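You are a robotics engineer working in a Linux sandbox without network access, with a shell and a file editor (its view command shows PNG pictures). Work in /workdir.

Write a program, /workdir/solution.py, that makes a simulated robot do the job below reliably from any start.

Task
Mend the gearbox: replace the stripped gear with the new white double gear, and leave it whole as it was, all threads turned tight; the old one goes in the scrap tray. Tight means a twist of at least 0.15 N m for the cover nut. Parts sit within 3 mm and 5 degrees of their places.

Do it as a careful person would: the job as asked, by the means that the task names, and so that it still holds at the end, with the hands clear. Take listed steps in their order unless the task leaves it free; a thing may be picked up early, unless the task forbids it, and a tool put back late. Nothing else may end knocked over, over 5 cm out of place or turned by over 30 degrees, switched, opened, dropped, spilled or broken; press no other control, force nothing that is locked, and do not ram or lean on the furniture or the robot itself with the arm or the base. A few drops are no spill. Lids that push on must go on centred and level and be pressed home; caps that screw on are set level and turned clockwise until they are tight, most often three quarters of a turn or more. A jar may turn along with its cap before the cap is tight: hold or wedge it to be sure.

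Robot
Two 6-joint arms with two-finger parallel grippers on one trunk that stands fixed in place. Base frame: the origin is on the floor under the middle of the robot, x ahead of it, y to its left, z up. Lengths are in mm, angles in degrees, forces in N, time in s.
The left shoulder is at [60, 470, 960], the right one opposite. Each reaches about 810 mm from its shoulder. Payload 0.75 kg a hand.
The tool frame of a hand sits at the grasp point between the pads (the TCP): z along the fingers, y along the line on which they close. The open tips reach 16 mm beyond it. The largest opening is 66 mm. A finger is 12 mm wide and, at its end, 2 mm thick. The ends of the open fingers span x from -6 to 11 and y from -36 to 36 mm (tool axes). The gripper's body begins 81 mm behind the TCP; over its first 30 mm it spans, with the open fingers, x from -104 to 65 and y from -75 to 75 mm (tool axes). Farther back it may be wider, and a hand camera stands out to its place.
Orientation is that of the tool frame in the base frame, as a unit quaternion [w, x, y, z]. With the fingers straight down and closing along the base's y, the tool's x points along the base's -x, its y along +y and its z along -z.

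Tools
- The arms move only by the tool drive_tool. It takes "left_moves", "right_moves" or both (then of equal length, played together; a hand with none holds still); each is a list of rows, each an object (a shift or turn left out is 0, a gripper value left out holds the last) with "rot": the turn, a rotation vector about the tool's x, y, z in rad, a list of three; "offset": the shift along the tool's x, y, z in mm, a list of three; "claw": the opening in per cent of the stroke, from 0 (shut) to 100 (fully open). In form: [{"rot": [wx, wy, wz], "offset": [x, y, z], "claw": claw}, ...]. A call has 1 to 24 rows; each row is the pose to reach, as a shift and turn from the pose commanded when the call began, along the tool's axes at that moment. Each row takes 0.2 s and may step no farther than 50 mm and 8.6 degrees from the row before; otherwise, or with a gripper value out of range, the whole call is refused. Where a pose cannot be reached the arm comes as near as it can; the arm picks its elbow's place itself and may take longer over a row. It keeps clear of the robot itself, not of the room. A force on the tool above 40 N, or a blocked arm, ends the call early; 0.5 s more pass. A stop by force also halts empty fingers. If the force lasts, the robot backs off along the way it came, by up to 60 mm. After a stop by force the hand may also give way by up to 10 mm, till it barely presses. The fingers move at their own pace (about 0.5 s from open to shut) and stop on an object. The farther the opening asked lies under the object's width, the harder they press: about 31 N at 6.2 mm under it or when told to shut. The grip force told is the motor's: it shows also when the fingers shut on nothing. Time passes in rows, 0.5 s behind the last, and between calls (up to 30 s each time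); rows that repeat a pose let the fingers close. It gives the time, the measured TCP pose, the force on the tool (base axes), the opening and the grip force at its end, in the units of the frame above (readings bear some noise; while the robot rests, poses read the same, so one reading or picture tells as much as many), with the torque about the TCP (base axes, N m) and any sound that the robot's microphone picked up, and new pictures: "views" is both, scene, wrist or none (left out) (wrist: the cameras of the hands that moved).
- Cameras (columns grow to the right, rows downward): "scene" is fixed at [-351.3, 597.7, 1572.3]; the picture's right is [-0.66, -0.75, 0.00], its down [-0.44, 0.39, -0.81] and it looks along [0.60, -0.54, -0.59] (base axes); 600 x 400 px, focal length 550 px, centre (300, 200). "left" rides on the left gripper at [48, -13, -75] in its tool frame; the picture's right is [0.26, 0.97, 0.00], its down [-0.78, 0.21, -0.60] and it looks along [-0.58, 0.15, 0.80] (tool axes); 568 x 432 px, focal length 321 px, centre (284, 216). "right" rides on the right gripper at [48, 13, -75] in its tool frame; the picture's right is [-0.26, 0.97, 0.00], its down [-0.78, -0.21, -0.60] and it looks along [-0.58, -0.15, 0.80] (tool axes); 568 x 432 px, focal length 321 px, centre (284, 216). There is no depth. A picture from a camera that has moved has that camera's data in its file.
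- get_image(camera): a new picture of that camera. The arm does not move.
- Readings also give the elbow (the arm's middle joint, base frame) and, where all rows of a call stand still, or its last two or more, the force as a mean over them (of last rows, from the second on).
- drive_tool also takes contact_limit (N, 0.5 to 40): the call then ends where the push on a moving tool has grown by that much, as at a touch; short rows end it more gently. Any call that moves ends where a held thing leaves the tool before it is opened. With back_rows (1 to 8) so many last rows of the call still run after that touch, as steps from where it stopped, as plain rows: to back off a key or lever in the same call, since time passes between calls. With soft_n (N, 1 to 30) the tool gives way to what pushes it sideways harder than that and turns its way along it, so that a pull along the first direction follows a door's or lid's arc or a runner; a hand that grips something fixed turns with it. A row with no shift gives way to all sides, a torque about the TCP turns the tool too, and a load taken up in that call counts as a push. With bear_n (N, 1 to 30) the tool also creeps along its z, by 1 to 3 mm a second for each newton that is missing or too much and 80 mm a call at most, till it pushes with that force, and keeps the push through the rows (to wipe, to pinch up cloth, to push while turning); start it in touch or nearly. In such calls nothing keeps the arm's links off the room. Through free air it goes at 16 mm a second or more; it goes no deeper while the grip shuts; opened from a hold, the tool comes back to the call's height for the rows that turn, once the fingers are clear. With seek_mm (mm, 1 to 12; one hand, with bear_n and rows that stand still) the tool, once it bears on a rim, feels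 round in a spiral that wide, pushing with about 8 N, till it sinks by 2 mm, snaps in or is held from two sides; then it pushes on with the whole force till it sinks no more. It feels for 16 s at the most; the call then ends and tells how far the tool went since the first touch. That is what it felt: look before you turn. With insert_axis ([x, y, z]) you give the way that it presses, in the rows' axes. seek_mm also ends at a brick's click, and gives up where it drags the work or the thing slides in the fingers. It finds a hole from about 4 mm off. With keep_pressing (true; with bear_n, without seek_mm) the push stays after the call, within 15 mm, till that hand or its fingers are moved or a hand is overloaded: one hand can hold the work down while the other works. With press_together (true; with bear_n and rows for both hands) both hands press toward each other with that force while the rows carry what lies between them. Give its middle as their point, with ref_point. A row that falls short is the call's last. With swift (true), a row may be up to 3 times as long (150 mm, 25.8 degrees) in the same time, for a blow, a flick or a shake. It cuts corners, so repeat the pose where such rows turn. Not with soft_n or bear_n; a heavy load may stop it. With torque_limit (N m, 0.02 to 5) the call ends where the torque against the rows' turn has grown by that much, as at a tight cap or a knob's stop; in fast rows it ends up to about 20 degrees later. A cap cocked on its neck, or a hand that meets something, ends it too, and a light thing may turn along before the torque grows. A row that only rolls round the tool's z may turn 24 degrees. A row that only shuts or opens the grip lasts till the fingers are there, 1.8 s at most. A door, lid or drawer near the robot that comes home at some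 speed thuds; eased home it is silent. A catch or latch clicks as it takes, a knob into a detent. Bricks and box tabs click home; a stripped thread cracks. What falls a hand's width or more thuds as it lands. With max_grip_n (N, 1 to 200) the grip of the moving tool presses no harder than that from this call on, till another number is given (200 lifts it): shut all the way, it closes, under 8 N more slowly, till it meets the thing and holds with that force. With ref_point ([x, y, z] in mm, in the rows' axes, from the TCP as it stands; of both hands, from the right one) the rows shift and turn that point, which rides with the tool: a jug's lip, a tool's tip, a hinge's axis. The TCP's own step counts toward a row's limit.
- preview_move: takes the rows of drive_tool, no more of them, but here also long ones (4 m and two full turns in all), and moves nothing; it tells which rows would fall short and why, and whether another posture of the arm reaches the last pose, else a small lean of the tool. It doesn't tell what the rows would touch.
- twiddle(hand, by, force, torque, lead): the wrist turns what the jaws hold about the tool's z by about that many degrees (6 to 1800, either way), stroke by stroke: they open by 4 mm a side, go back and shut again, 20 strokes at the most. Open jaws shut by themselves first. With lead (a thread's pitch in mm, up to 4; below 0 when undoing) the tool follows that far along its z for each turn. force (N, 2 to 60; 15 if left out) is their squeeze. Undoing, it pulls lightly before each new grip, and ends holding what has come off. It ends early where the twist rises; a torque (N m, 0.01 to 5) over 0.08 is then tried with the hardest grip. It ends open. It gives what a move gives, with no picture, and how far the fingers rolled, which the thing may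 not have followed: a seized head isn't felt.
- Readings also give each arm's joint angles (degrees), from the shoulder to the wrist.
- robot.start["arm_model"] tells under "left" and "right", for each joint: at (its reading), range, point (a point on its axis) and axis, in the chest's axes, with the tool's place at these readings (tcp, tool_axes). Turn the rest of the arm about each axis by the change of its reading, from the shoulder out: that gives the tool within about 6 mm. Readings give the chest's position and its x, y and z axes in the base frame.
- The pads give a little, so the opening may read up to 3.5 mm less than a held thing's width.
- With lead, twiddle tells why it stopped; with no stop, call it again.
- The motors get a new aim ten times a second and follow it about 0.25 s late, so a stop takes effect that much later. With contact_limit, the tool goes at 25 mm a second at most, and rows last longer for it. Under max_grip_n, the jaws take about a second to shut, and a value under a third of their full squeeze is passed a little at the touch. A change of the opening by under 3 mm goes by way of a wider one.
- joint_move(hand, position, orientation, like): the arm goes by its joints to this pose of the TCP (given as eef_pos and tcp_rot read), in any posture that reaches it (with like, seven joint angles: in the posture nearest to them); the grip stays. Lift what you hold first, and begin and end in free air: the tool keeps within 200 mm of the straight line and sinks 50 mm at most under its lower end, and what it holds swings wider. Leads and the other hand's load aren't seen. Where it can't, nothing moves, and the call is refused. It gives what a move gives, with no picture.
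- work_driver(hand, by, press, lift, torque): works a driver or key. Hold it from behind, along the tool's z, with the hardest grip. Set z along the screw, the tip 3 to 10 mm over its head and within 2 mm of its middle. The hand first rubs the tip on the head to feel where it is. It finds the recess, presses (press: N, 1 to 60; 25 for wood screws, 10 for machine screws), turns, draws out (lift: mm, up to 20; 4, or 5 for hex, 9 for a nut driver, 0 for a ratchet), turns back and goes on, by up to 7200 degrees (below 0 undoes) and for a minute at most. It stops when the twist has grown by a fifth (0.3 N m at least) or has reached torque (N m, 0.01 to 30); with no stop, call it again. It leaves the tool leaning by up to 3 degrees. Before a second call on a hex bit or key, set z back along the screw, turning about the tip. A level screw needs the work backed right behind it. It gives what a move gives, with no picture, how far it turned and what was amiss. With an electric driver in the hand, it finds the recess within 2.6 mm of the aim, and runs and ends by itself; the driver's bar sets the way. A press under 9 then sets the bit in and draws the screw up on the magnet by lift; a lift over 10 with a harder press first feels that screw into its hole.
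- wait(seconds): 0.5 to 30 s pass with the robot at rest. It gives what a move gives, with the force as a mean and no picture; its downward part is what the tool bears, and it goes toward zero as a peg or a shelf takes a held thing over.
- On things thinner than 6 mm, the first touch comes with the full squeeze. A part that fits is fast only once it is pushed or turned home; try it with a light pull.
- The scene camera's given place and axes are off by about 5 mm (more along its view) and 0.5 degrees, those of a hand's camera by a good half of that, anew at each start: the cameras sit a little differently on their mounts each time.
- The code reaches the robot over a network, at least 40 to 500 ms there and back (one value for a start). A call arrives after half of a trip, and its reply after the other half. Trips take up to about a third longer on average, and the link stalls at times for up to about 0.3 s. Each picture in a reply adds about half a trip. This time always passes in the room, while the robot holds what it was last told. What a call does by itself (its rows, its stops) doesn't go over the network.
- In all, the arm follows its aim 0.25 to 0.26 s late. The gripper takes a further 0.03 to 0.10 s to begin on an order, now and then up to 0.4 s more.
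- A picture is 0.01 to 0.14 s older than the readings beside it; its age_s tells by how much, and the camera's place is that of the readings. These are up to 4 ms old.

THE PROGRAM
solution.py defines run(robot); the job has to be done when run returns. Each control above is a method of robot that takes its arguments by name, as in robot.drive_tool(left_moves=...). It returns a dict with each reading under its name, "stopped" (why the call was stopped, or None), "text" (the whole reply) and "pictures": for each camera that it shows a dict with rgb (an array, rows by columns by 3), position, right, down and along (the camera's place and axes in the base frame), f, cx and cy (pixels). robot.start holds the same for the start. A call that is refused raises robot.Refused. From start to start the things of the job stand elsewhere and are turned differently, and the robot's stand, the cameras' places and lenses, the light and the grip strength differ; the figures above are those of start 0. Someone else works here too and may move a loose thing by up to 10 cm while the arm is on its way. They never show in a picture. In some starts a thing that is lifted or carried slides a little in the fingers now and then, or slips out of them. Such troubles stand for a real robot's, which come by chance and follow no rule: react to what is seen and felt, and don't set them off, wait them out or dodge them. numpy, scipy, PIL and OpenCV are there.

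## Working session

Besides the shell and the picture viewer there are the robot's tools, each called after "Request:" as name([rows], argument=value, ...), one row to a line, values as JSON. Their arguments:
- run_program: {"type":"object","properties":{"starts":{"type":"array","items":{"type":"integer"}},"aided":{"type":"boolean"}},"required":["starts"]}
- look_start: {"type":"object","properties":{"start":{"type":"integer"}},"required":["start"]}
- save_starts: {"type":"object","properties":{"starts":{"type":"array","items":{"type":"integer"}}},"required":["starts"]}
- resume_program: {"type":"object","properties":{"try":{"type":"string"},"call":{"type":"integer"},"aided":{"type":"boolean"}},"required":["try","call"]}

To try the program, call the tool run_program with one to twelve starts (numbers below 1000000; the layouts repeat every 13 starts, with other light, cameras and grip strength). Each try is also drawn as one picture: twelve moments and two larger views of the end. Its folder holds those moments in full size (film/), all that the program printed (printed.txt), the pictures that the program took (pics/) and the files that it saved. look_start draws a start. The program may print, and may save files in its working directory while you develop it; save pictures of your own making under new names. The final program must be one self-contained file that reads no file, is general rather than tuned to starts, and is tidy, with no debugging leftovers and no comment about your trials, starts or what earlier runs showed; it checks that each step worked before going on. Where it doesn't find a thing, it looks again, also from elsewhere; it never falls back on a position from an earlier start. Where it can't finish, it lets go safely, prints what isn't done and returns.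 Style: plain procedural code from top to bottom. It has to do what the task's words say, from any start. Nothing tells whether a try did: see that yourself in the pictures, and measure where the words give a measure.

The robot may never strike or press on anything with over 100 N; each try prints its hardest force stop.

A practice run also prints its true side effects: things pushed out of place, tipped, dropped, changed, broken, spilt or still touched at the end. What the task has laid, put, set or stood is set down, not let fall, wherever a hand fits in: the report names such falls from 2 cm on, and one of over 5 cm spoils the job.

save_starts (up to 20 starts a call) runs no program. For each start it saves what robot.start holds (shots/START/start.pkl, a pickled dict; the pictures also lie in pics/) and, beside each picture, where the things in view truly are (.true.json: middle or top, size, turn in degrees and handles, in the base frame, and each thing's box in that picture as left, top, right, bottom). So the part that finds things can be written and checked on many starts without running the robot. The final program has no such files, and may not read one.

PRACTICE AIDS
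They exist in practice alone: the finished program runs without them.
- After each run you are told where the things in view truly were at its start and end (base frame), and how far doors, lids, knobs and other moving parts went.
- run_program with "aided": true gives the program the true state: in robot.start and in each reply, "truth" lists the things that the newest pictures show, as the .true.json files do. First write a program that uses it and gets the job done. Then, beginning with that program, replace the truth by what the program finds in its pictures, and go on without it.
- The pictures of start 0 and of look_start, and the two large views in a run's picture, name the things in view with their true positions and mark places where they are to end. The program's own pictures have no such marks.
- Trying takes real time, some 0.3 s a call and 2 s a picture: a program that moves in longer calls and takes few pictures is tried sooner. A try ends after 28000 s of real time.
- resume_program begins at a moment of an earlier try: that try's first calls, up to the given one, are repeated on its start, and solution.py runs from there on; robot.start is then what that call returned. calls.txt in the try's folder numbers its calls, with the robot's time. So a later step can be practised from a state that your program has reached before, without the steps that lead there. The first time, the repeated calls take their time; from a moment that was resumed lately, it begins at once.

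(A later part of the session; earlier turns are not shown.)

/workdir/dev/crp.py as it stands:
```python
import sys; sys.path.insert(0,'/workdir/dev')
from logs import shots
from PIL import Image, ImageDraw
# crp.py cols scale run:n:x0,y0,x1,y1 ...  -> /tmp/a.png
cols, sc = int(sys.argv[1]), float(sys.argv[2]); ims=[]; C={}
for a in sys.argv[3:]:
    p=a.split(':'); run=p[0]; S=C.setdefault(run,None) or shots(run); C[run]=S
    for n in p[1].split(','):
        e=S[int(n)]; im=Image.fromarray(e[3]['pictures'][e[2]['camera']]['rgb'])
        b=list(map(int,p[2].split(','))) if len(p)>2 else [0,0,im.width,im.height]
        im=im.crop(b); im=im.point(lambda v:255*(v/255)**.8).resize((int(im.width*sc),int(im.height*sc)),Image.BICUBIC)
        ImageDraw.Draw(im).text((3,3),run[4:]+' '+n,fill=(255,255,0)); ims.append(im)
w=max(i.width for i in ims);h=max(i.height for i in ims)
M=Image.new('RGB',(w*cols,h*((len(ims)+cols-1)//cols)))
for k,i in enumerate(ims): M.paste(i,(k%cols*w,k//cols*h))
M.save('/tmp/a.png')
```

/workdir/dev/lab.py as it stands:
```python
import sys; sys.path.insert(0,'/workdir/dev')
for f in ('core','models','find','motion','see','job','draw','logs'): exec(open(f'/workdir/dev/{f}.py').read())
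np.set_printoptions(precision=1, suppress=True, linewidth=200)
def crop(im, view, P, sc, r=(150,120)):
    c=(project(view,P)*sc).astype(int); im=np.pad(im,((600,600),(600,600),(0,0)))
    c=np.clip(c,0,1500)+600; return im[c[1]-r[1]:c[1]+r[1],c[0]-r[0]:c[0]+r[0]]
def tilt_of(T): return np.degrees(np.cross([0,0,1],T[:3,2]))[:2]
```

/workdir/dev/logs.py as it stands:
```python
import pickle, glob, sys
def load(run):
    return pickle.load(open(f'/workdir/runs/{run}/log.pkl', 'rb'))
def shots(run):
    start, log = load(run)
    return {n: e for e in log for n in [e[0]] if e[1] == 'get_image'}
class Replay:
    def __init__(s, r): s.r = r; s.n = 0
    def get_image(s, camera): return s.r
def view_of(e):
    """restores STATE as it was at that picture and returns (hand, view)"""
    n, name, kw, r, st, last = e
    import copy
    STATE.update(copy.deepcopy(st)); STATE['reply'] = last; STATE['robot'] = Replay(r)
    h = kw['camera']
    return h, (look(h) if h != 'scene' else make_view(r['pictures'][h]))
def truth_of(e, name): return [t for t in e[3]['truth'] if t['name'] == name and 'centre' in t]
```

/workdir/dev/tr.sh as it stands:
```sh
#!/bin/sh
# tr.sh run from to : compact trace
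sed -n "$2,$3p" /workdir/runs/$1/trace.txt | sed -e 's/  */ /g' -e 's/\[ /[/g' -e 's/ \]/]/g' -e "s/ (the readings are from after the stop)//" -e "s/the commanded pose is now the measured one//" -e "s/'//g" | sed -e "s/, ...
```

```bash
cd /workdir; cat dev/maps.py; python dev/crp.py 3 1 026_start73:234,236,238 026_start76:110,117,121 026_start75:191,194,197; tail -22 runs/026_start75/trace.txt | cut -c1-200; dev/tr.sh 026_start68 566 578 200
```

```text
exec(open('/workdir/dev/lab.py').read())
from PIL import Image
def setup(run):
    start,LOG=load(run); e=next(e for e in LOG if 'home' in e[4]); STATE.clear(); STATE.update(e[4]); STATE['views']=[]
    for m in LOG:
        if m[1]=='get_image' and m[0]<12:
            cam=m[2]['camera']; v=make_view(m[3]['pictures'][cam])
            if cam!='scene':
                v['read']=v['pose']@inv(STATE[cam]['told mount']); place_view(cam,v)
                for f in (1,-1): hide(v,apply(v['tool'],finger_points(66,f)))
            STATE['views'].append((None if cam=='scene' else cam,v))
    return LOG
if __name__=='__main__':
    rows=[]
    for run in sys.argv[1:]:
        setup(run); xs,ys=np.arange(120,700,1.0),np.arange(-640,640,1.0); img=np.zeros((len(xs),len(ys),3)); 
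        for hand,v in STATE['views'][::-1]:
            for c in range(3):
                val,seen=from_above(v,v['rgb'][...,c],xs,ys,TABLE); img[...,c][seen]=val[seen]
        b=np.kron(bare_wood()&table_top(bare_wood()),np.ones((4,4)))[:len(xs),:len(ys)]>0
        img=255*(img/255)**.7; img[b]=img[b]*[.6,1,.6]+[0,30,0]
        rows.append(np.clip(img,0,255)[::-1,::-1].astype(np.uint8)[60:540])
    Image.fromarray(np.vstack(rows)).save('/tmp/a.png')
240 t=339 r travel<view_from_above [ 320.4 -230.1  930.7] off [1.  1.9 4.7] F [0.2, 0.7, 3.3] -0.01 w 65.8 0.1 roll 1.6  
243 t=342 r travel<view_from_above [ 267.9 -105.3  929.7] off [ 3.6 -1.1  4.4] F [0.0, 0.6, 3.2] 0.04 w 65.8 0.1 roll 0.9  
      fitted ['stripped gear'] {'left nut': 6.0, 'right nut': 6.0} ['bl 0.29', 'bl 0.18', 'bl 0.36', 'bl 0.29', 'bl 0.37', 'bl 0.22', 'bl 0.21', 'bl 0.36', 'bl 0.29', 'bl 0.60', 'bl 0.42']
      truth frame 423 -12 769 y-62 t0; inion 403 26 772 y-62 t0;  gear 402 -180 737 y54 t0; cover 404 -286 724 y29 t0; r nut 311 139 727 y-70 t0; r nut 327 -131 727 y-82 t0;  gear 421 -6 783 y-63 t0; 
!!!!! Once more: the blue gear is nowhere to be seen ['bl 0.22', 'bl 0.21', 'bl 0.36', 'bl 0.29', 'bl 0.60', 'bl 0.42']
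----- recover blue gear [355.8 -65.6 720. ]
246 t=344 r lift<recover [ 266.7 -104.7  961.1] off [  1.9  -1.4 -15.2] F [0.8, -0.7, -3.5] -0.03 w 65.8 0.1 roll 0.8  
247 t=346 r travel<view_from_above [329.8 -97.7 929.4] off [2.4 0.7 3.9] F [0.6, 0.3, 1.8] 0.02 w 65.8 0.1 roll 0.3  
250 t=348 r travel<view_from_above [ 266.4 -102.2  929.6] off [3.5 0.8 3.5] F [1.2, 0.1, 2.1] 0.02 w 65.8 0.1 roll 1.0  
253 t=351 r travel<view_from_above [415.  -95.4 931.1] off [1.7 1.4 4.6] F [1.2, 1.4, 2.1] 0.01 w 65.8 0.1 roll 0.6  
256 t=354 r travel<view_from_above [328.6  20.7 926.3] off [3.3 0.6 5.4] F [0.0, 1.5, 2.3] 0.02 w 65.8 0.0 roll 1.1  
259 t=357 r travel<view_from_above [ 323.2 -231.9  929.4] off [2.  2.3 4.8] F [-0.6, 0.0, 3.0] 0.02 w 65.8 0.1 roll 1.0  
262 t=360 r travel<view_from_above [ 266.6 -104.8  930. ] off [ 3.3 -0.2  4.9] F [0.1, 1.0, 1.8] 0.01 w 65.8 0.0 roll 0.8  
      fitted ['stripped gear'] {'left nut': 6.0, 'right nut': 6.0} ['bl 0.19', 'bl 0.32', 'bl 0.30', 'bl 0.20', 'bl 0.41', 'bl 0.23', 'bl 0.00', 'bl 0.16', 'bl 0.36', 'bl 0.24', 'bl 0.47', 'bl 0.50']
      truth frame 423 -12 769 y-62 t0; inion 403 26 772 y-62 t0;  gear 402 -180 737 y54 t0; cover 404 -286 724 y29 t0; r nut 311 139 727 y-70 t0; r nut 327 -131 727 y-82 t0;  gear 421 -6 783 y-63 t0; 
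!!!!! Stopped: the blue gear is nowhere to be seen ['bl 0.00', 'bl 0.16', 'bl 0.36', 'bl 0.24', 'bl 0.47', 'bl 0.50']
!!!!! Not done: remove blue gear; scrap stripped gear; refit white gear; refit blue gear; refit cover; refit right nut; refit left nut; slide_back []
===== withdraw right
265 t=364 r travel<retire [ 267.2 -398.8  997.2] off [0.6 0.6 1.9] F [0.1, 0.6, 2.6] 0.04 w 65.8 0.1 roll 21.3  
      truth frame 423 -12 769 y-62 t0; inion 403 26 772 y-62 t0;  gear 402 -180 737 y54 t0; cover 404 -286 724 y29 t0; r nut 311 139 727 y-70 t0; r nut 327 -131 727 y-82 t0;  gear 421 -6 783 y-63 t0; 
===== withdraw left
      truth frame 423 -12 769 y-62 t0; inion 403 26 772 y-62 t0;  gear 402 -180 737 y54 t0; cover 404 -286 724 y29 t0; r nut 311 139 727 y-70 t0; r nut 327 -131 727 y-82 t0;  gear 421 -6 783 y-63 t0; 
510 t=709 l relax<settle [433.5 18.3 852.9] off [-4.1 1.3 -10.2] F [-5.4, 6.4, -1.0] 0.02 w 20.5 30.1 roll -51.5 
511 t=710 l lower<settle [432.6 19.8 839.6] off [-2.8 -0.2 -0.2] F [-8.9, 9.8, -1.5] -0.04 w 20.5 30.1 roll -51.4 
512 t=711 l relax<settle [432.7 19.1 840.7] off [-4.4 1.1 -12.2] F [1.1, -0.7, -1.1] -0.01 w 20.5 30.2 roll -51.4 
513 t=712 l nudge<settle [432.2 20.6 839.3] off [-4.6 1.2 -13.6] F [6.1, -8.4, 0.0] 0.01 w 20.5 30.1 roll -51.4 
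 settled True [0.1 0.4 -13.2] -> [0.3 -0.1 1.7] slant 0.4 swing 0.1
 #514 gearbox [434.8 -55.1 766.6] -84.8 [le 0.78, ge 0.77] T(429 -48 769 y-84 t0) grip [4.4 0.3 17.3] rel [-0.3 -0.2 10.8] tilt [-0.1 0.3] H(422 27 828 y-45 t1)
515 t=713 l start_thread<put_on [431.6 21.3 835.5] off [0. 0. 0.] F [-7.2, 9.5, -1.5] -0.01 w 20.5 30.1 roll -51.4 stopped in row 1 (left hand): the force on the tool passed its limit at 40 N
516 t=715 l press_on<start_thread [432. 21. 834.3] off [0.4 -0.3 4.] F [1.5, -0.6, 14.9] -0.05 w 20.5 30.2 roll -51.4
 #517 gearbox [435.2 -54.4 766.9] -84.2 [le 0.78, ge 0.74] T(430 -47 769 y-84 t0) grip [4.1 0.3 17.5] rel [0. 0.2 5.4] tilt [0.4 0.4] H(422 28 823 y-46 t0)
518 t=720 l press_on<start_thread [423.3 19.1 833.4] off [-0.5 -0.5 3.9] F [5.2, -6.0, 8.0] 0.06 w 20.5 30.0 roll 97.0
519 t=721 l holds_fast<start_thread [423.1 19.2 833.3] off [-3.6 3.2 -17.7] F [7.8, -10.7, -3.2] 0.05 w 20.5 29.8 roll 97.4
520 t=722 l holds_fast<start_thread [423.1 19.2 833.4] off [-3.6 3.2 -20.1] F [6.9, -9.9, -8.5] 0.01 w 20.5 30.0 roll 97.4
521 t=723 l relax<let_go [422.5 19.4 833.3] off [-3.3 2.3 -13.3] F [7.2, -8.8, -5.8] -0.01 w 20.5 29.8 roll 97.3
```

View /tmp/a.png

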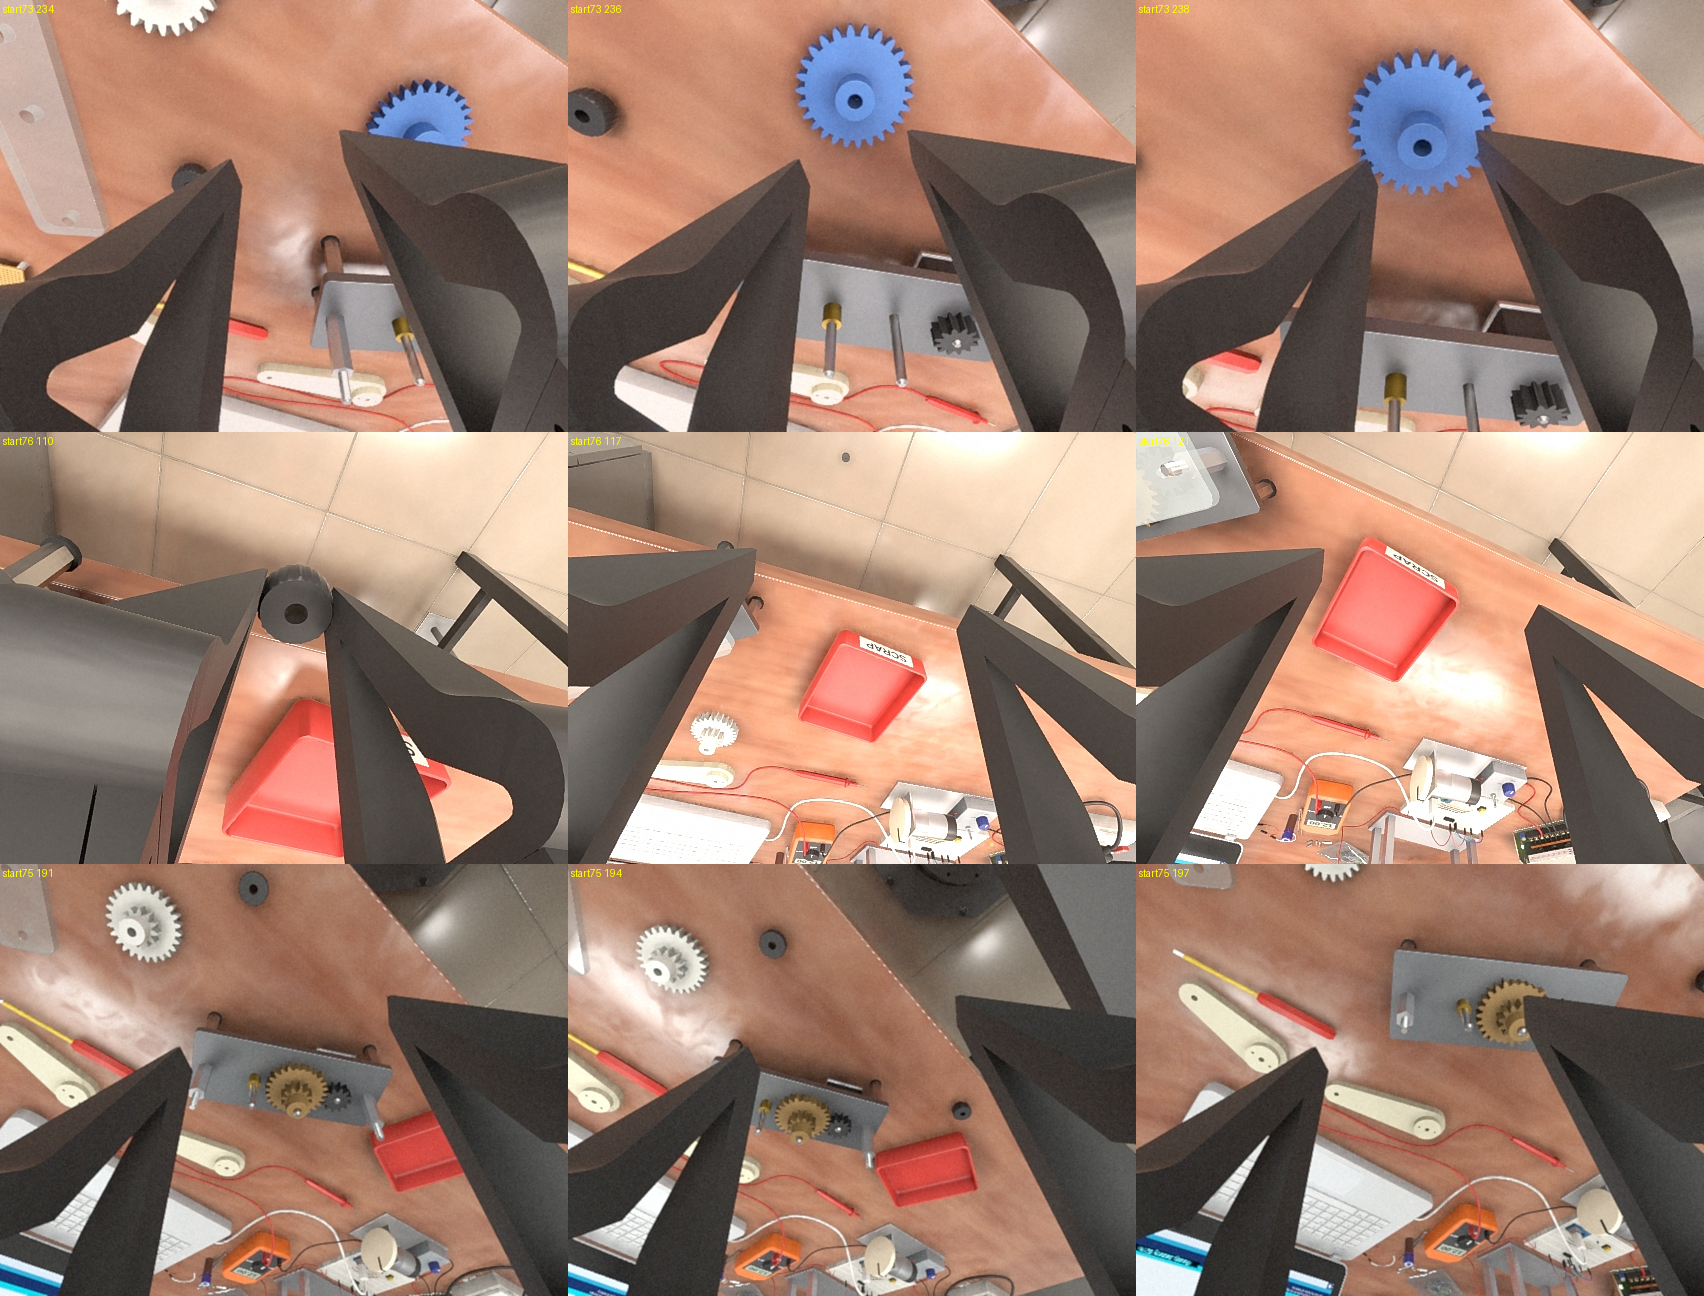

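```bash
cd /workdir/dev && cat core.py && cat see.py
```

```text
import cv2
import numpy as np
from scipy.ndimage import gaussian_filter, gaussian_filter1d, map_coordinates
from scipy.spatial.transform import Rotation

TABLE = 720.0
DOWN = np.diag([-1.0, 1.0, -1.0])
STATE = {}


# ---------------------------------------------------------------- geometry

def turn(vector):
    return Rotation.from_rotvec(vector).as_matrix()


def turn_vector(R):
    return Rotation.from_matrix(R).as_rotvec()


def frame(p=(0, 0, 0), R=np.eye(3)):
    T = np.eye(4)
    T[:3, :3], T[:3, 3] = R, p
    return T


def shift(x=0.0, y=0.0, z=0.0):
    return frame((x, y, z))


def spin(degrees):
    return frame(R=turn([0, 0, np.radians(degrees)]))


def inv(T):
    return np.linalg.inv(T)


def apply(T, points):
    return np.asarray(points, float) @ T[:3, :3].T + T[:3, 3]


def step(x):
    return frame(x[:3], turn(x[3:]))


def unstep(T):
    return np.r_[T[:3, 3], turn_vector(T[:3, :3])]


def heading(T):
    return np.degrees(np.arctan2(T[1, 0], T[0, 0]))


def wrap(degrees, period=360.0):
    return (degrees + period / 2) % period - period / 2


def apart(A, B):
    return np.hypot(*(A[:2, 3] - B[:2, 3]))


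def about(point, R):
    return frame(point) @ frame(R=R) @ inv(frame(point))


def upright(T, z):
    return shift(T[0, 3], T[1, 3], z) @ spin(heading(T))


def read_pose(reply, hand):
    w, x, y, z = reply[hand + "_tcp_rot"]
    return frame(reply[hand + "_eef_pos"], Rotation.from_quat([x, y, z, w]).as_matrix())


# ---------------------------------------------------------------- pictures

def make_view(picture):
    axes = np.array([picture["right"], picture["down"], picture["along"]]).T
    rgb = np.asarray(picture["rgb"], float)
    smooth = gaussian_filter(rgb, (0.6, 0.6, 0))
    return {"pose": frame(picture["position"], Rotation.from_matrix(axes).as_matrix()),
            "f": picture["f"], "centre": np.array([picture["cx"], picture["cy"]]) - 0.5, "rgb": smooth,
            "light": np.log(smooth.mean(2) + 25),
            "red": 2.5 * (smooth[..., 0] - smooth[..., 2]) / (smooth[..., 0] + smooth[..., 2] + 40),
            "free": np.ones(rgb.shape[:2], np.uint8), "haze": np.ones(rgb.shape[:2], np.float32)}


def project(view, points):
    c = apply(inv(view["pose"]), points)
    return c[..., :2] / np.maximum(c[..., 2:], 1.0) * view["f"] + view["centre"]


def sample(image, pixels, outside=0.0):
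    return map_coordinates(image, [pixels[..., 1], pixels[..., 0]], order=1, cval=outside, output=float)


def finger_points(width, side):
    shape = np.array([[9, 0, 16], [-1.4, 0, 16], [8.3, 2.2, 16], [-1.4, 2, 16], [17, 0, -40], [-18, 0, -40],
                      [20, 25, -40], [-18, 25, -40], [20, 0, -58], [-26, 0, -58], [22, 34, -58], [-26, 34, -58.0]])
    return (shape + [0, width / 2, 0]) * [1, side, 1]


def hull_of(view, points):
    return cv2.convexHull(np.clip(project(view, points), -3000, 3000).astype(np.int32))


def hide(view, points, margin=3):
    hull = hull_of(view, points)
    cv2.fillConvexPoly(view["free"], hull, 0)
    cv2.polylines(view["free"], [hull], True, 0, 2 * margin)


# ---------------------------------------------------------------- edge models
# An edge point is a row: place (3), direction (3; the body lies to its left seen from above), how much
# lighter and how much redder the outside is expected to be (0, 0: any contrast).

DARK, BRIGHT, GREY, RED, ANY = (1, 0), (-1, 0), (0, 1), (0, -1), (0, 0)


def edges(points, directions, look):
    points = np.asarray(points, float)
    return np.c_[points, np.broadcast_to(directions, points.shape), np.tile(look, (len(points), 1))]


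def line(a, b, look, spacing=3.0):
    a, b = np.array(a, float), np.array(b, float)
    length = np.linalg.norm(b - a)
    count = max(2, int(length / spacing))
    return edges(a + np.outer((np.arange(count) + 0.5) / count, b - a), (b - a) / length, look)


def circle(x, y, z, radius, look, count=24, first=0.0, span=2 * np.pi):
    a = first + span * (np.arange(count) + 0.5) / count
    out = np.c_[np.cos(a), np.sin(a), 0 * a]
    return edges(out * radius + [x, y, z], np.cross([0, 0, 1], out), look)


def rectangle(half_x, half_y, z, corner, look):
    x, y = half_x - corner, half_y - corner
    return np.vstack([line((half_x, -y, z), (half_x, y, z), look), line((x, half_y, z), (-x, half_y, z), look),
                      line((-half_x, y, z), (-half_x, -y, z), look), line((-x, -half_y, z), (x, -half_y, z), look)])


def cylinder(eye, x, y, radius, bottom, top, outline, rim, count=12):
    """The outline of an upright cylinder as seen from the eye, and the near rim of its top."""
    toward = np.arctan2(eye[1] - y, eye[0] - x)
    half = np.arccos(min(1.0, radius / np.hypot(eye[0] - x, eye[1] - y)))
    parts = [circle(x, y, top, radius, outline, count, toward + half, 2 * np.pi - 2 * half)]
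    if half > 0.5:
        parts += [circle(x, y, top, radius, rim, count, toward - half, 2 * half),
                  circle(x, y, bottom, radius, outline, count, toward - half, 2 * half)]
        for side, (a, b) in ((1, (bottom, top)), (-1, (top, bottom))):
            u, v = x + radius * np.cos(toward + side * half), y + radius * np.sin(toward + side * half)
            parts.append(line((u, v, a), (u, v, b), outline))
    return np.vstack(parts)


def unhidden(model, eye, solids):
    """Drops the edge points that lie behind one of the upright cylinders (x, y, radius, bottom, top)."""
    P = model[:, :3]
    keep = np.ones(len(P), bool)
    for x, y, radius, bottom, top in solids:
        for z in np.linspace(bottom, top, int((top - bottom) / 2) + 2):
            hit = P[:, :2] + (eye[:2] - P[:, :2]) * ((z - P[:, 2]) / (eye[2] - P[:, 2]))[:, None]
            keep &= (P[:, 2] > z - 0.5) | (np.hypot(hit[:, 0] - x, hit[:, 1] - y) > radius)
    return model[keep]


def edge_profiles(view, T, model, reach):
    """Edge strength across each visible edge point, and how the point moves across with the body's pose."""
    P = model[:, :3]
    at = project(view, apply(T, P))
    along = project(view, apply(T, P + 0.5 * model[:, 3:6])) - at
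    length = np.linalg.norm(along, axis=1)
    seen = (sample(view["free"], at) > 0.9) & (length > 0.3 * np.median(length))
    model, P, at, along = model[seen], P[seen], at[seen], along[seen] / length[seen, None]
    across = np.c_[-along[:, 1], along[:, 0]]
    offsets = np.arange(-reach, reach + 0.01, 0.5)
    spots = at[:, None] + np.arange(-reach - 1, reach + 1.01, 0.5)[:, None] * across[:, None]
    rise = []
    for name in ("light", "red"):
        value = sum(sample(view[name], spots + k * along[:, None]) for k in (-1, 0, 1)) / 3
        rise.append(value[:, 4:] - value[:, :-4])
    free = sample(view["free"], spots) > 0.9
    look = model[:, 6:8]
    strength = np.where(look.any(1)[:, None], look[:, :1] * rise[0] + look[:, 1:] * rise[1], np.hypot(*rise))
    strength = np.maximum(strength, 0) * (free[:, 4:] & free[:, :-4]) * sample(view["haze"], spots[:, 2:-2])
    size = [0.1] * 3 + [0.001] * 3
    slopes = [((project(view, apply(T @ step(np.eye(6)[k] * size[k]), P)) - at) * across).sum(1) / size[k]
              for k in range(6)]
    return offsets, strength, np.array(slopes).T, model


def fit(view, T, build, spread):
    """Fits an edge model to a picture. build(eye) gives the model; spread is the doubt about T in the body's axes
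    (mm and degrees). Returns the pose, the share of the visible points that lie on an edge, and their number.
    The share is marked down unless the edges hold the body both lengthwise and crosswise."""
    sigma = np.r_[spread[:3], np.radians(spread[3:])]
    guess = T
    scale = view["f"] / np.linalg.norm(T[:3, 3] - view["pose"][:3, 3])
    reach = int(np.clip(2.5 * scale * max(spread[:2]) + 4, 6, 45))
    offsets, strength, slopes, model = edge_profiles(view, T, build(apply(inv(T), view["pose"][:3, 3])), reach)
    if len(slopes) < 12:
        return T, 0.0, 0
    gain = gaussian_filter1d(strength / (strength + 0.08), 1.5, axis=1)
    gain -= gain.mean(1, keepdims=True)
    random = np.random.default_rng(0)
    tries = random.normal(size=(3000, 6)) * sigma
    for _ in range(7):
        index = np.clip(np.rint(2 * (tries @ slopes.T + reach)).astype(int), 0, len(offsets) - 1)
        score = gain[np.arange(len(slopes)), index].sum(1) - 0.5 * ((tries / sigma) ** 2).sum(1)
        kept = tries[np.argsort(-score)[:40]]
        mixed = kept[random.integers(40, size=(3, 1000))]
        tries = np.vstack([kept, mixed[0] + 0.5 * (mixed[1] - mixed[2])])
    T = T @ step(kept[0])
    for tolerance in (2.5, 1.8, 1.2, 1.0):
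        offsets, strength, slopes, model = edge_profiles(view, T, build(apply(inv(T), view["pose"][:3, 3])), 5)
        if len(slopes) < 12:
            return guess, 0.0, 0
        inner = strength[:, 1:-1]
        peaks = (inner >= strength[:, :-2]) & (inner > strength[:, 2:])
        bend = np.minimum(strength[:, :-2] - 2 * inner + strength[:, 2:], -1e-9)
        places = offsets[1:-1] + 0.25 * np.clip((strength[:, :-2] - strength[:, 2:]) / bend, -2, 2)
        worth = peaks * inner ** 2 / (inner ** 2 + 0.05 ** 2)
        x, before = np.zeros(6), unstep(inv(guess) @ T)
        for _ in range(5):
            weight = worth * np.exp(-0.5 * ((places - (slopes @ x)[:, None]) / tolerance) ** 2)
            pick = np.arange(len(slopes)), weight.argmax(1)
            weighted = slopes.T * weight[pick] / 0.8 ** 2
            x = np.linalg.solve(weighted @ slopes + np.diag(sigma ** -2.0), weighted @ places[pick] - before / sigma ** 2)
        T = T @ step(x)
    STATE["last_fit"] = (model, weight[pick], slopes)
    telling = slopes[:, :2] ** 2
    return T, min(weight[pick].mean(), *(1.4 * weight[pick] @ telling / telling.sum(0))), len(slopes)


# ---------------------------------------------------------------- keeping track of things
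# A spread is the doubt about a pose: sideways and in height (mm), in tilt and in turn (degrees).

NEAR, FAR, LOOSE = (2.0, 1.2, 0.15, 1.2), (5, 2.5, 0.15, 3), (3, 5, 2.5, 2)


def place_view(hand, view):
    if hand:
        view["tool"] = corrected(hand, view["read"])
        view["pose"] = view["tool"] @ STATE[hand]["mount"]
    return view


def look(hand):
    """A picture from a hand with the fingers and what they hold masked. It also shows how that sits in the hand."""
    arm = STATE[hand]
    view = make_view(STATE["robot"].get_image(camera=hand)["pictures"][hand])
    view["read"] = view["pose"] @ inv(arm["told mount"])
    place_view(hand, view)
    for finger in (1, -1):
        hide(view, apply(view["tool"], finger_points(width(hand), finger)))
    name = arm["holds"]
    if name:
        for spread in ((1.5, 0.7, 0.4 if kind(name) == "nut" else 1.0, 0.7), (3, 3, 4, 2)):
            T, share = fit_thing(view, name, view["tool"] @ arm["grip"], spread)
            if share > 0.6:
                arm["grip"] = inv(view["tool"]) @ T
                break
        hide_part(view, name, view["tool"] @ arm["grip"])
    return view


def look_at_scene():
    return make_view(STATE["robot"].get_image(camera="scene")["pictures"]["scene"])


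def record(name, T, view):
    """Notes where a thing is. Unless it perches on the gearbox, it stands upright at a known height,
    and a gross error in depth is taken out along the view."""
    level = PLATE if name == "gearbox" else TABLE
    z = np.clip(T[2, 3], level - 6, level + 6)
    ray = T[:3, 3] - view["pose"][:3, 3]
    STATE["where"][name] = T if T[2, 3] > level + 60 else upright(frame(ray * (z - T[2, 3]) / ray[2]) @ T, z)


def sight(hand, name, spread=NEAR, view=None):
    """Looks at a thing that should be in view and tells whether it was."""
    view, known = view or look(hand), STATE["where"][name]
    T, share = fit_thing(view, name, known, spread)
    if share < 0.6 and spread == NEAR:
        T, share = best([(T, share), fit_thing(view, name, known, FAR)])
    if share < 0.65 and name != "gearbox":
        found = locate(view, name, known[:3, 3], 120, 0.65)
        T, share = (found[1], 1.0) if found else (T, share)
    if share > 0.5:
        record(name, T, view)
    return share > 0.5


def viewpoint(hand, P, far):
    """A pose that has the place in view from that far, to one side of whatever the hand holds."""
    pad = (48 - 0.3 * far, -0.42 * far * side(hand) * bool(STATE[hand]["holds"]), 0.95 * far - 75)
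    for tilt in range(0, 41, 5):
        T = tool_pose(np.maximum(P[:3, 3], [270, -999, 0]), bearing(hand, P), tilt, pad)
        if stretch(hand, T) < REACH - 10:
            break
    return T


def view_from_above(hand, P, far):
    make_room_for(hand)
    travel(hand, viewpoint(hand, P, far), None if STATE[hand]["holds"] else 100)
    return look(hand)


def search(hand, name):
    """Looks for a thing that is not where it was, from above that place and from around it."""
    last = STATE["where"][name]
    for x, y, within in ((0, 0, 190), (-70, 0, 190), (90, 0, 190), (0, 140, 190), (0, -140, 190), (-70, 0, 500)):
        view = view_from_above(hand, shift(x, y) @ last, 300)
        found = locate(view, name, last[:3, 3], within)
        hint = not found and kind(name) != "nut" and locate(look_at_scene(), name, last[:3, 3], within)
        if hint:
            view = view_from_above(hand, hint[1], 300)
            found = locate(view, name, hint[1][:3, 3], 120)
        if found:
            return record(name, found[1], view)
    raise Failed(f"the {name} is nowhere to be seen")


def check(hand, name, view=None):
    """Looks at a thing that the hand has just left."""
    if not sight(hand, name, FAR, view):
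        search(hand, name)


def visit(hand, name):
    """Takes a good look at a thing from above, following it if it has gone elsewhere."""
    for _ in range(3):
        known = STATE["where"][name]
        if not sight(hand, name, FAR, view_from_above(hand, known, 270)):
            search(hand, name)
        elif apart(known, STATE["where"][name]) < 35:
            return
    raise Failed(f"there is no good view of the {name}")


def expect(hand, name, spread=NEAR):
    """Like sight, but if someone has moved the thing, it is searched for and the step has to begin anew."""
    known = STATE["where"][name]
    in_view = sight(hand, name, spread)
    if not in_view:
        lift(hand, 30)
        search(hand, name)
    moved = apart(known, STATE["where"][name])
    if name == "gearbox" and moved > 20:
        STATE["home"] = upright(STATE["where"][name] @ inv(known) @ STATE["home"], PLATE)
    if not in_view or moved > (45 if spread == FAR else 8):
        raise Failed(f"the {name} is not where it was")


def calibrate(hand):
    """The gearbox stands level at a known height, so close views of it tell how the arm's readings are off."""
    arm, leans = STATE[hand], []
    for far in (200, 165, 190, 230, 175, 210, 160, 180):
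        box = STATE["where"]["gearbox"]
        view = view_from_above(hand, shift(z=35) @ box, far)
        found = locate(view, "gearbox", box[:3, 3], 120, 0.55, 2.5)
        if not found:
            search(hand, "gearbox")
            continue
        guesses = [found[1] @ frame(R=turn([tilt, 0, 0])) for tilt in np.radians([-3.5, 0, 3.5])]
        T = best(fit_thing(view, "gearbox", guess, LOOSE) for guess in guesses)[0]
        lean = np.cross(T[:3, 2], [0, 0, 1])
        leans.append(arm["lean"] + apply(spin(-bearing(hand, view["tool"])), lean))
        agreeing = [other for other in leans if np.degrees(np.linalg.norm(other - leans[-1])) < 0.5 + 0.2 * len(leans)]
        arm["lean"] = np.mean(agreeing, 0)
        if len(agreeing) > 0.5 * max(2, len(leans)):
            T = about(view["tool"][:3, 3], turn(lean)) @ T
            place = box if apart(box, T) < 25 else T
            arm["offset"] = np.r_[place[:2, 3], PLATE] - T[:3, 3]
            STATE["where"]["gearbox"] = upright(frame(arm["offset"]) @ T, PLATE)
            return
    raise Failed(f"the {hand} hand's pictures of the gearbox do not agree")


def find_on_table(name, tilt=0.5):
    """Searches the survey's pictures. The scene camera's place for a thing sets the frame for the arms."""
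    found = [(locate(place_view(hand, view), name, (450, 0), 420, tilt=tilt if hand else 0.5), hand, view)
             for hand, view in STATE["views"]]
    found = sorted(((*item, hand, view) for item, hand, view in found if item), key=lambda item: -item[0])
    for _, T, _, view in sorted(found, key=lambda item: name == "gearbox" and item[2] is not None):
        if apart(T, found[0][1]) < 60:
            record(name, T, view)
            return True
    return False


def survey():
    """Finds the gearbox, the new gear and the tray, and keeps the pictures as a map of the table."""
    for x, y in ((280, 200), (380, 120), (300, 330)):
        for hand in sorted(HANDS, key=lambda h: tool(h)[1, 3] * side(h)):
            for tilt in (20, 0):
                follow(hand, [aim_for(hand, tool_pose([x, side(hand) * y, 1040], 0, tilt))], claw=100)
                STATE["views"].append((hand, look(hand)))
            retire(hand)
        STATE["views"].append((None, look_at_scene()))
        if "gearbox" not in STATE["where"]:
            if not find_on_table("gearbox", 2.0):
                continue
            for hand in HANDS[::-1]:
                calibrate(hand)
            STATE["home"] = STATE["where"]["gearbox"]
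        if all([name in STATE["where"] or find_on_table(name) for name in ("white gear", "tray")]):
            return
        for hand in HANDS:
            retire(hand)
    raise Failed("could not find the gearbox, the white gear and the tray")


# ---------------------------------------------------------------- room on the table

MAP_X, MAP_Y, CELL = np.arange(120.0, 700, 4), np.arange(-640.0, 640, 4), 4.0


def footprint(name):
    half = {"gearbox": (88, 36), "tray": (50, 60), "cover": (88, 22)}.get(name)
    if half:
        return grid(np.linspace(-half[0], half[0], 9), np.linspace(-half[1], half[1], 3))
    return ring(0, 11 if kind(name) == "nut" else 28, 12)


def cells(P, points):
    return np.rint((points @ P[:2, :2].T + P[:2, 3] - [MAP_X[0], MAP_Y[0]]) / CELL).astype(np.int32)


def leads(view):
    """Marks the thin dark or red lines that run over the wood."""
    patch = np.ones((7, 7), np.uint8)
    darker = cv2.morphologyEx(np.log(view["rgb"][..., 1] + 12), cv2.MORPH_BLACKHAT, patch)
    on_wood = cv2.morphologyEx(colour_map(view, "wood"), cv2.MORPH_CLOSE, patch)
    lines = (darker > 0.2) & (cv2.erode(on_wood, patch) > 0.4)
    return cv2.dilate(lines.astype(np.uint8), patch[:3, :3])


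def bare_wood():
    bare, crossed = np.zeros((2, len(MAP_X), len(MAP_Y)), np.uint8)
    for hand, view in STATE["views"]:
        wood, seen = from_above(place_view(hand, view), colour_map(view, "wood"), MAP_X, MAP_Y, TABLE)
        bare |= cv2.erode(((wood > 0.4) & seen).astype(np.uint8), np.ones((3, 3), np.uint8))
        if hand:
            crossed |= (from_above(view, leads(view), MAP_X, MAP_Y, TABLE)[0] > 0.3) & seen
    return cv2.morphologyEx(bare, cv2.MORPH_CLOSE, np.ones((2, 2), np.uint8)) & (1 - crossed)


def table_top(wood):
    """The hull of the bare wood, less a border that may be the table's side."""
    top = np.zeros_like(wood)
    wide = cv2.morphologyEx(wood, cv2.MORPH_OPEN, np.ones((7, 7), np.uint8))
    cv2.fillConvexPoly(top, cv2.convexHull(cv2.findNonZero(wide)), 1)
    return cv2.erode(top, cv2.getStructuringElement(cv2.MORPH_ELLIPSE, (9, 9)))


def clearance(free, ignored):
    """For each cell, the distance to the nearest one that is not free or lies under a known thing."""
    free = free.copy()
    for name, P in list(STATE["where"].items()) + STATE["blocked"]:
        if name != ignored:
            cv2.fillConvexPoly(free, cv2.convexHull(cells(P, footprint(name))[:, ::-1].copy()), 0)
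    return CELL * cv2.distanceTransform(np.pad(free, 1), cv2.DIST_L2, 5)[1:-1, 1:-1]


def room_at(room, P, points):
    i, j = np.clip(cells(P, points), 0, np.array(room.shape) - 1).T
    return room[i, j].min()
```

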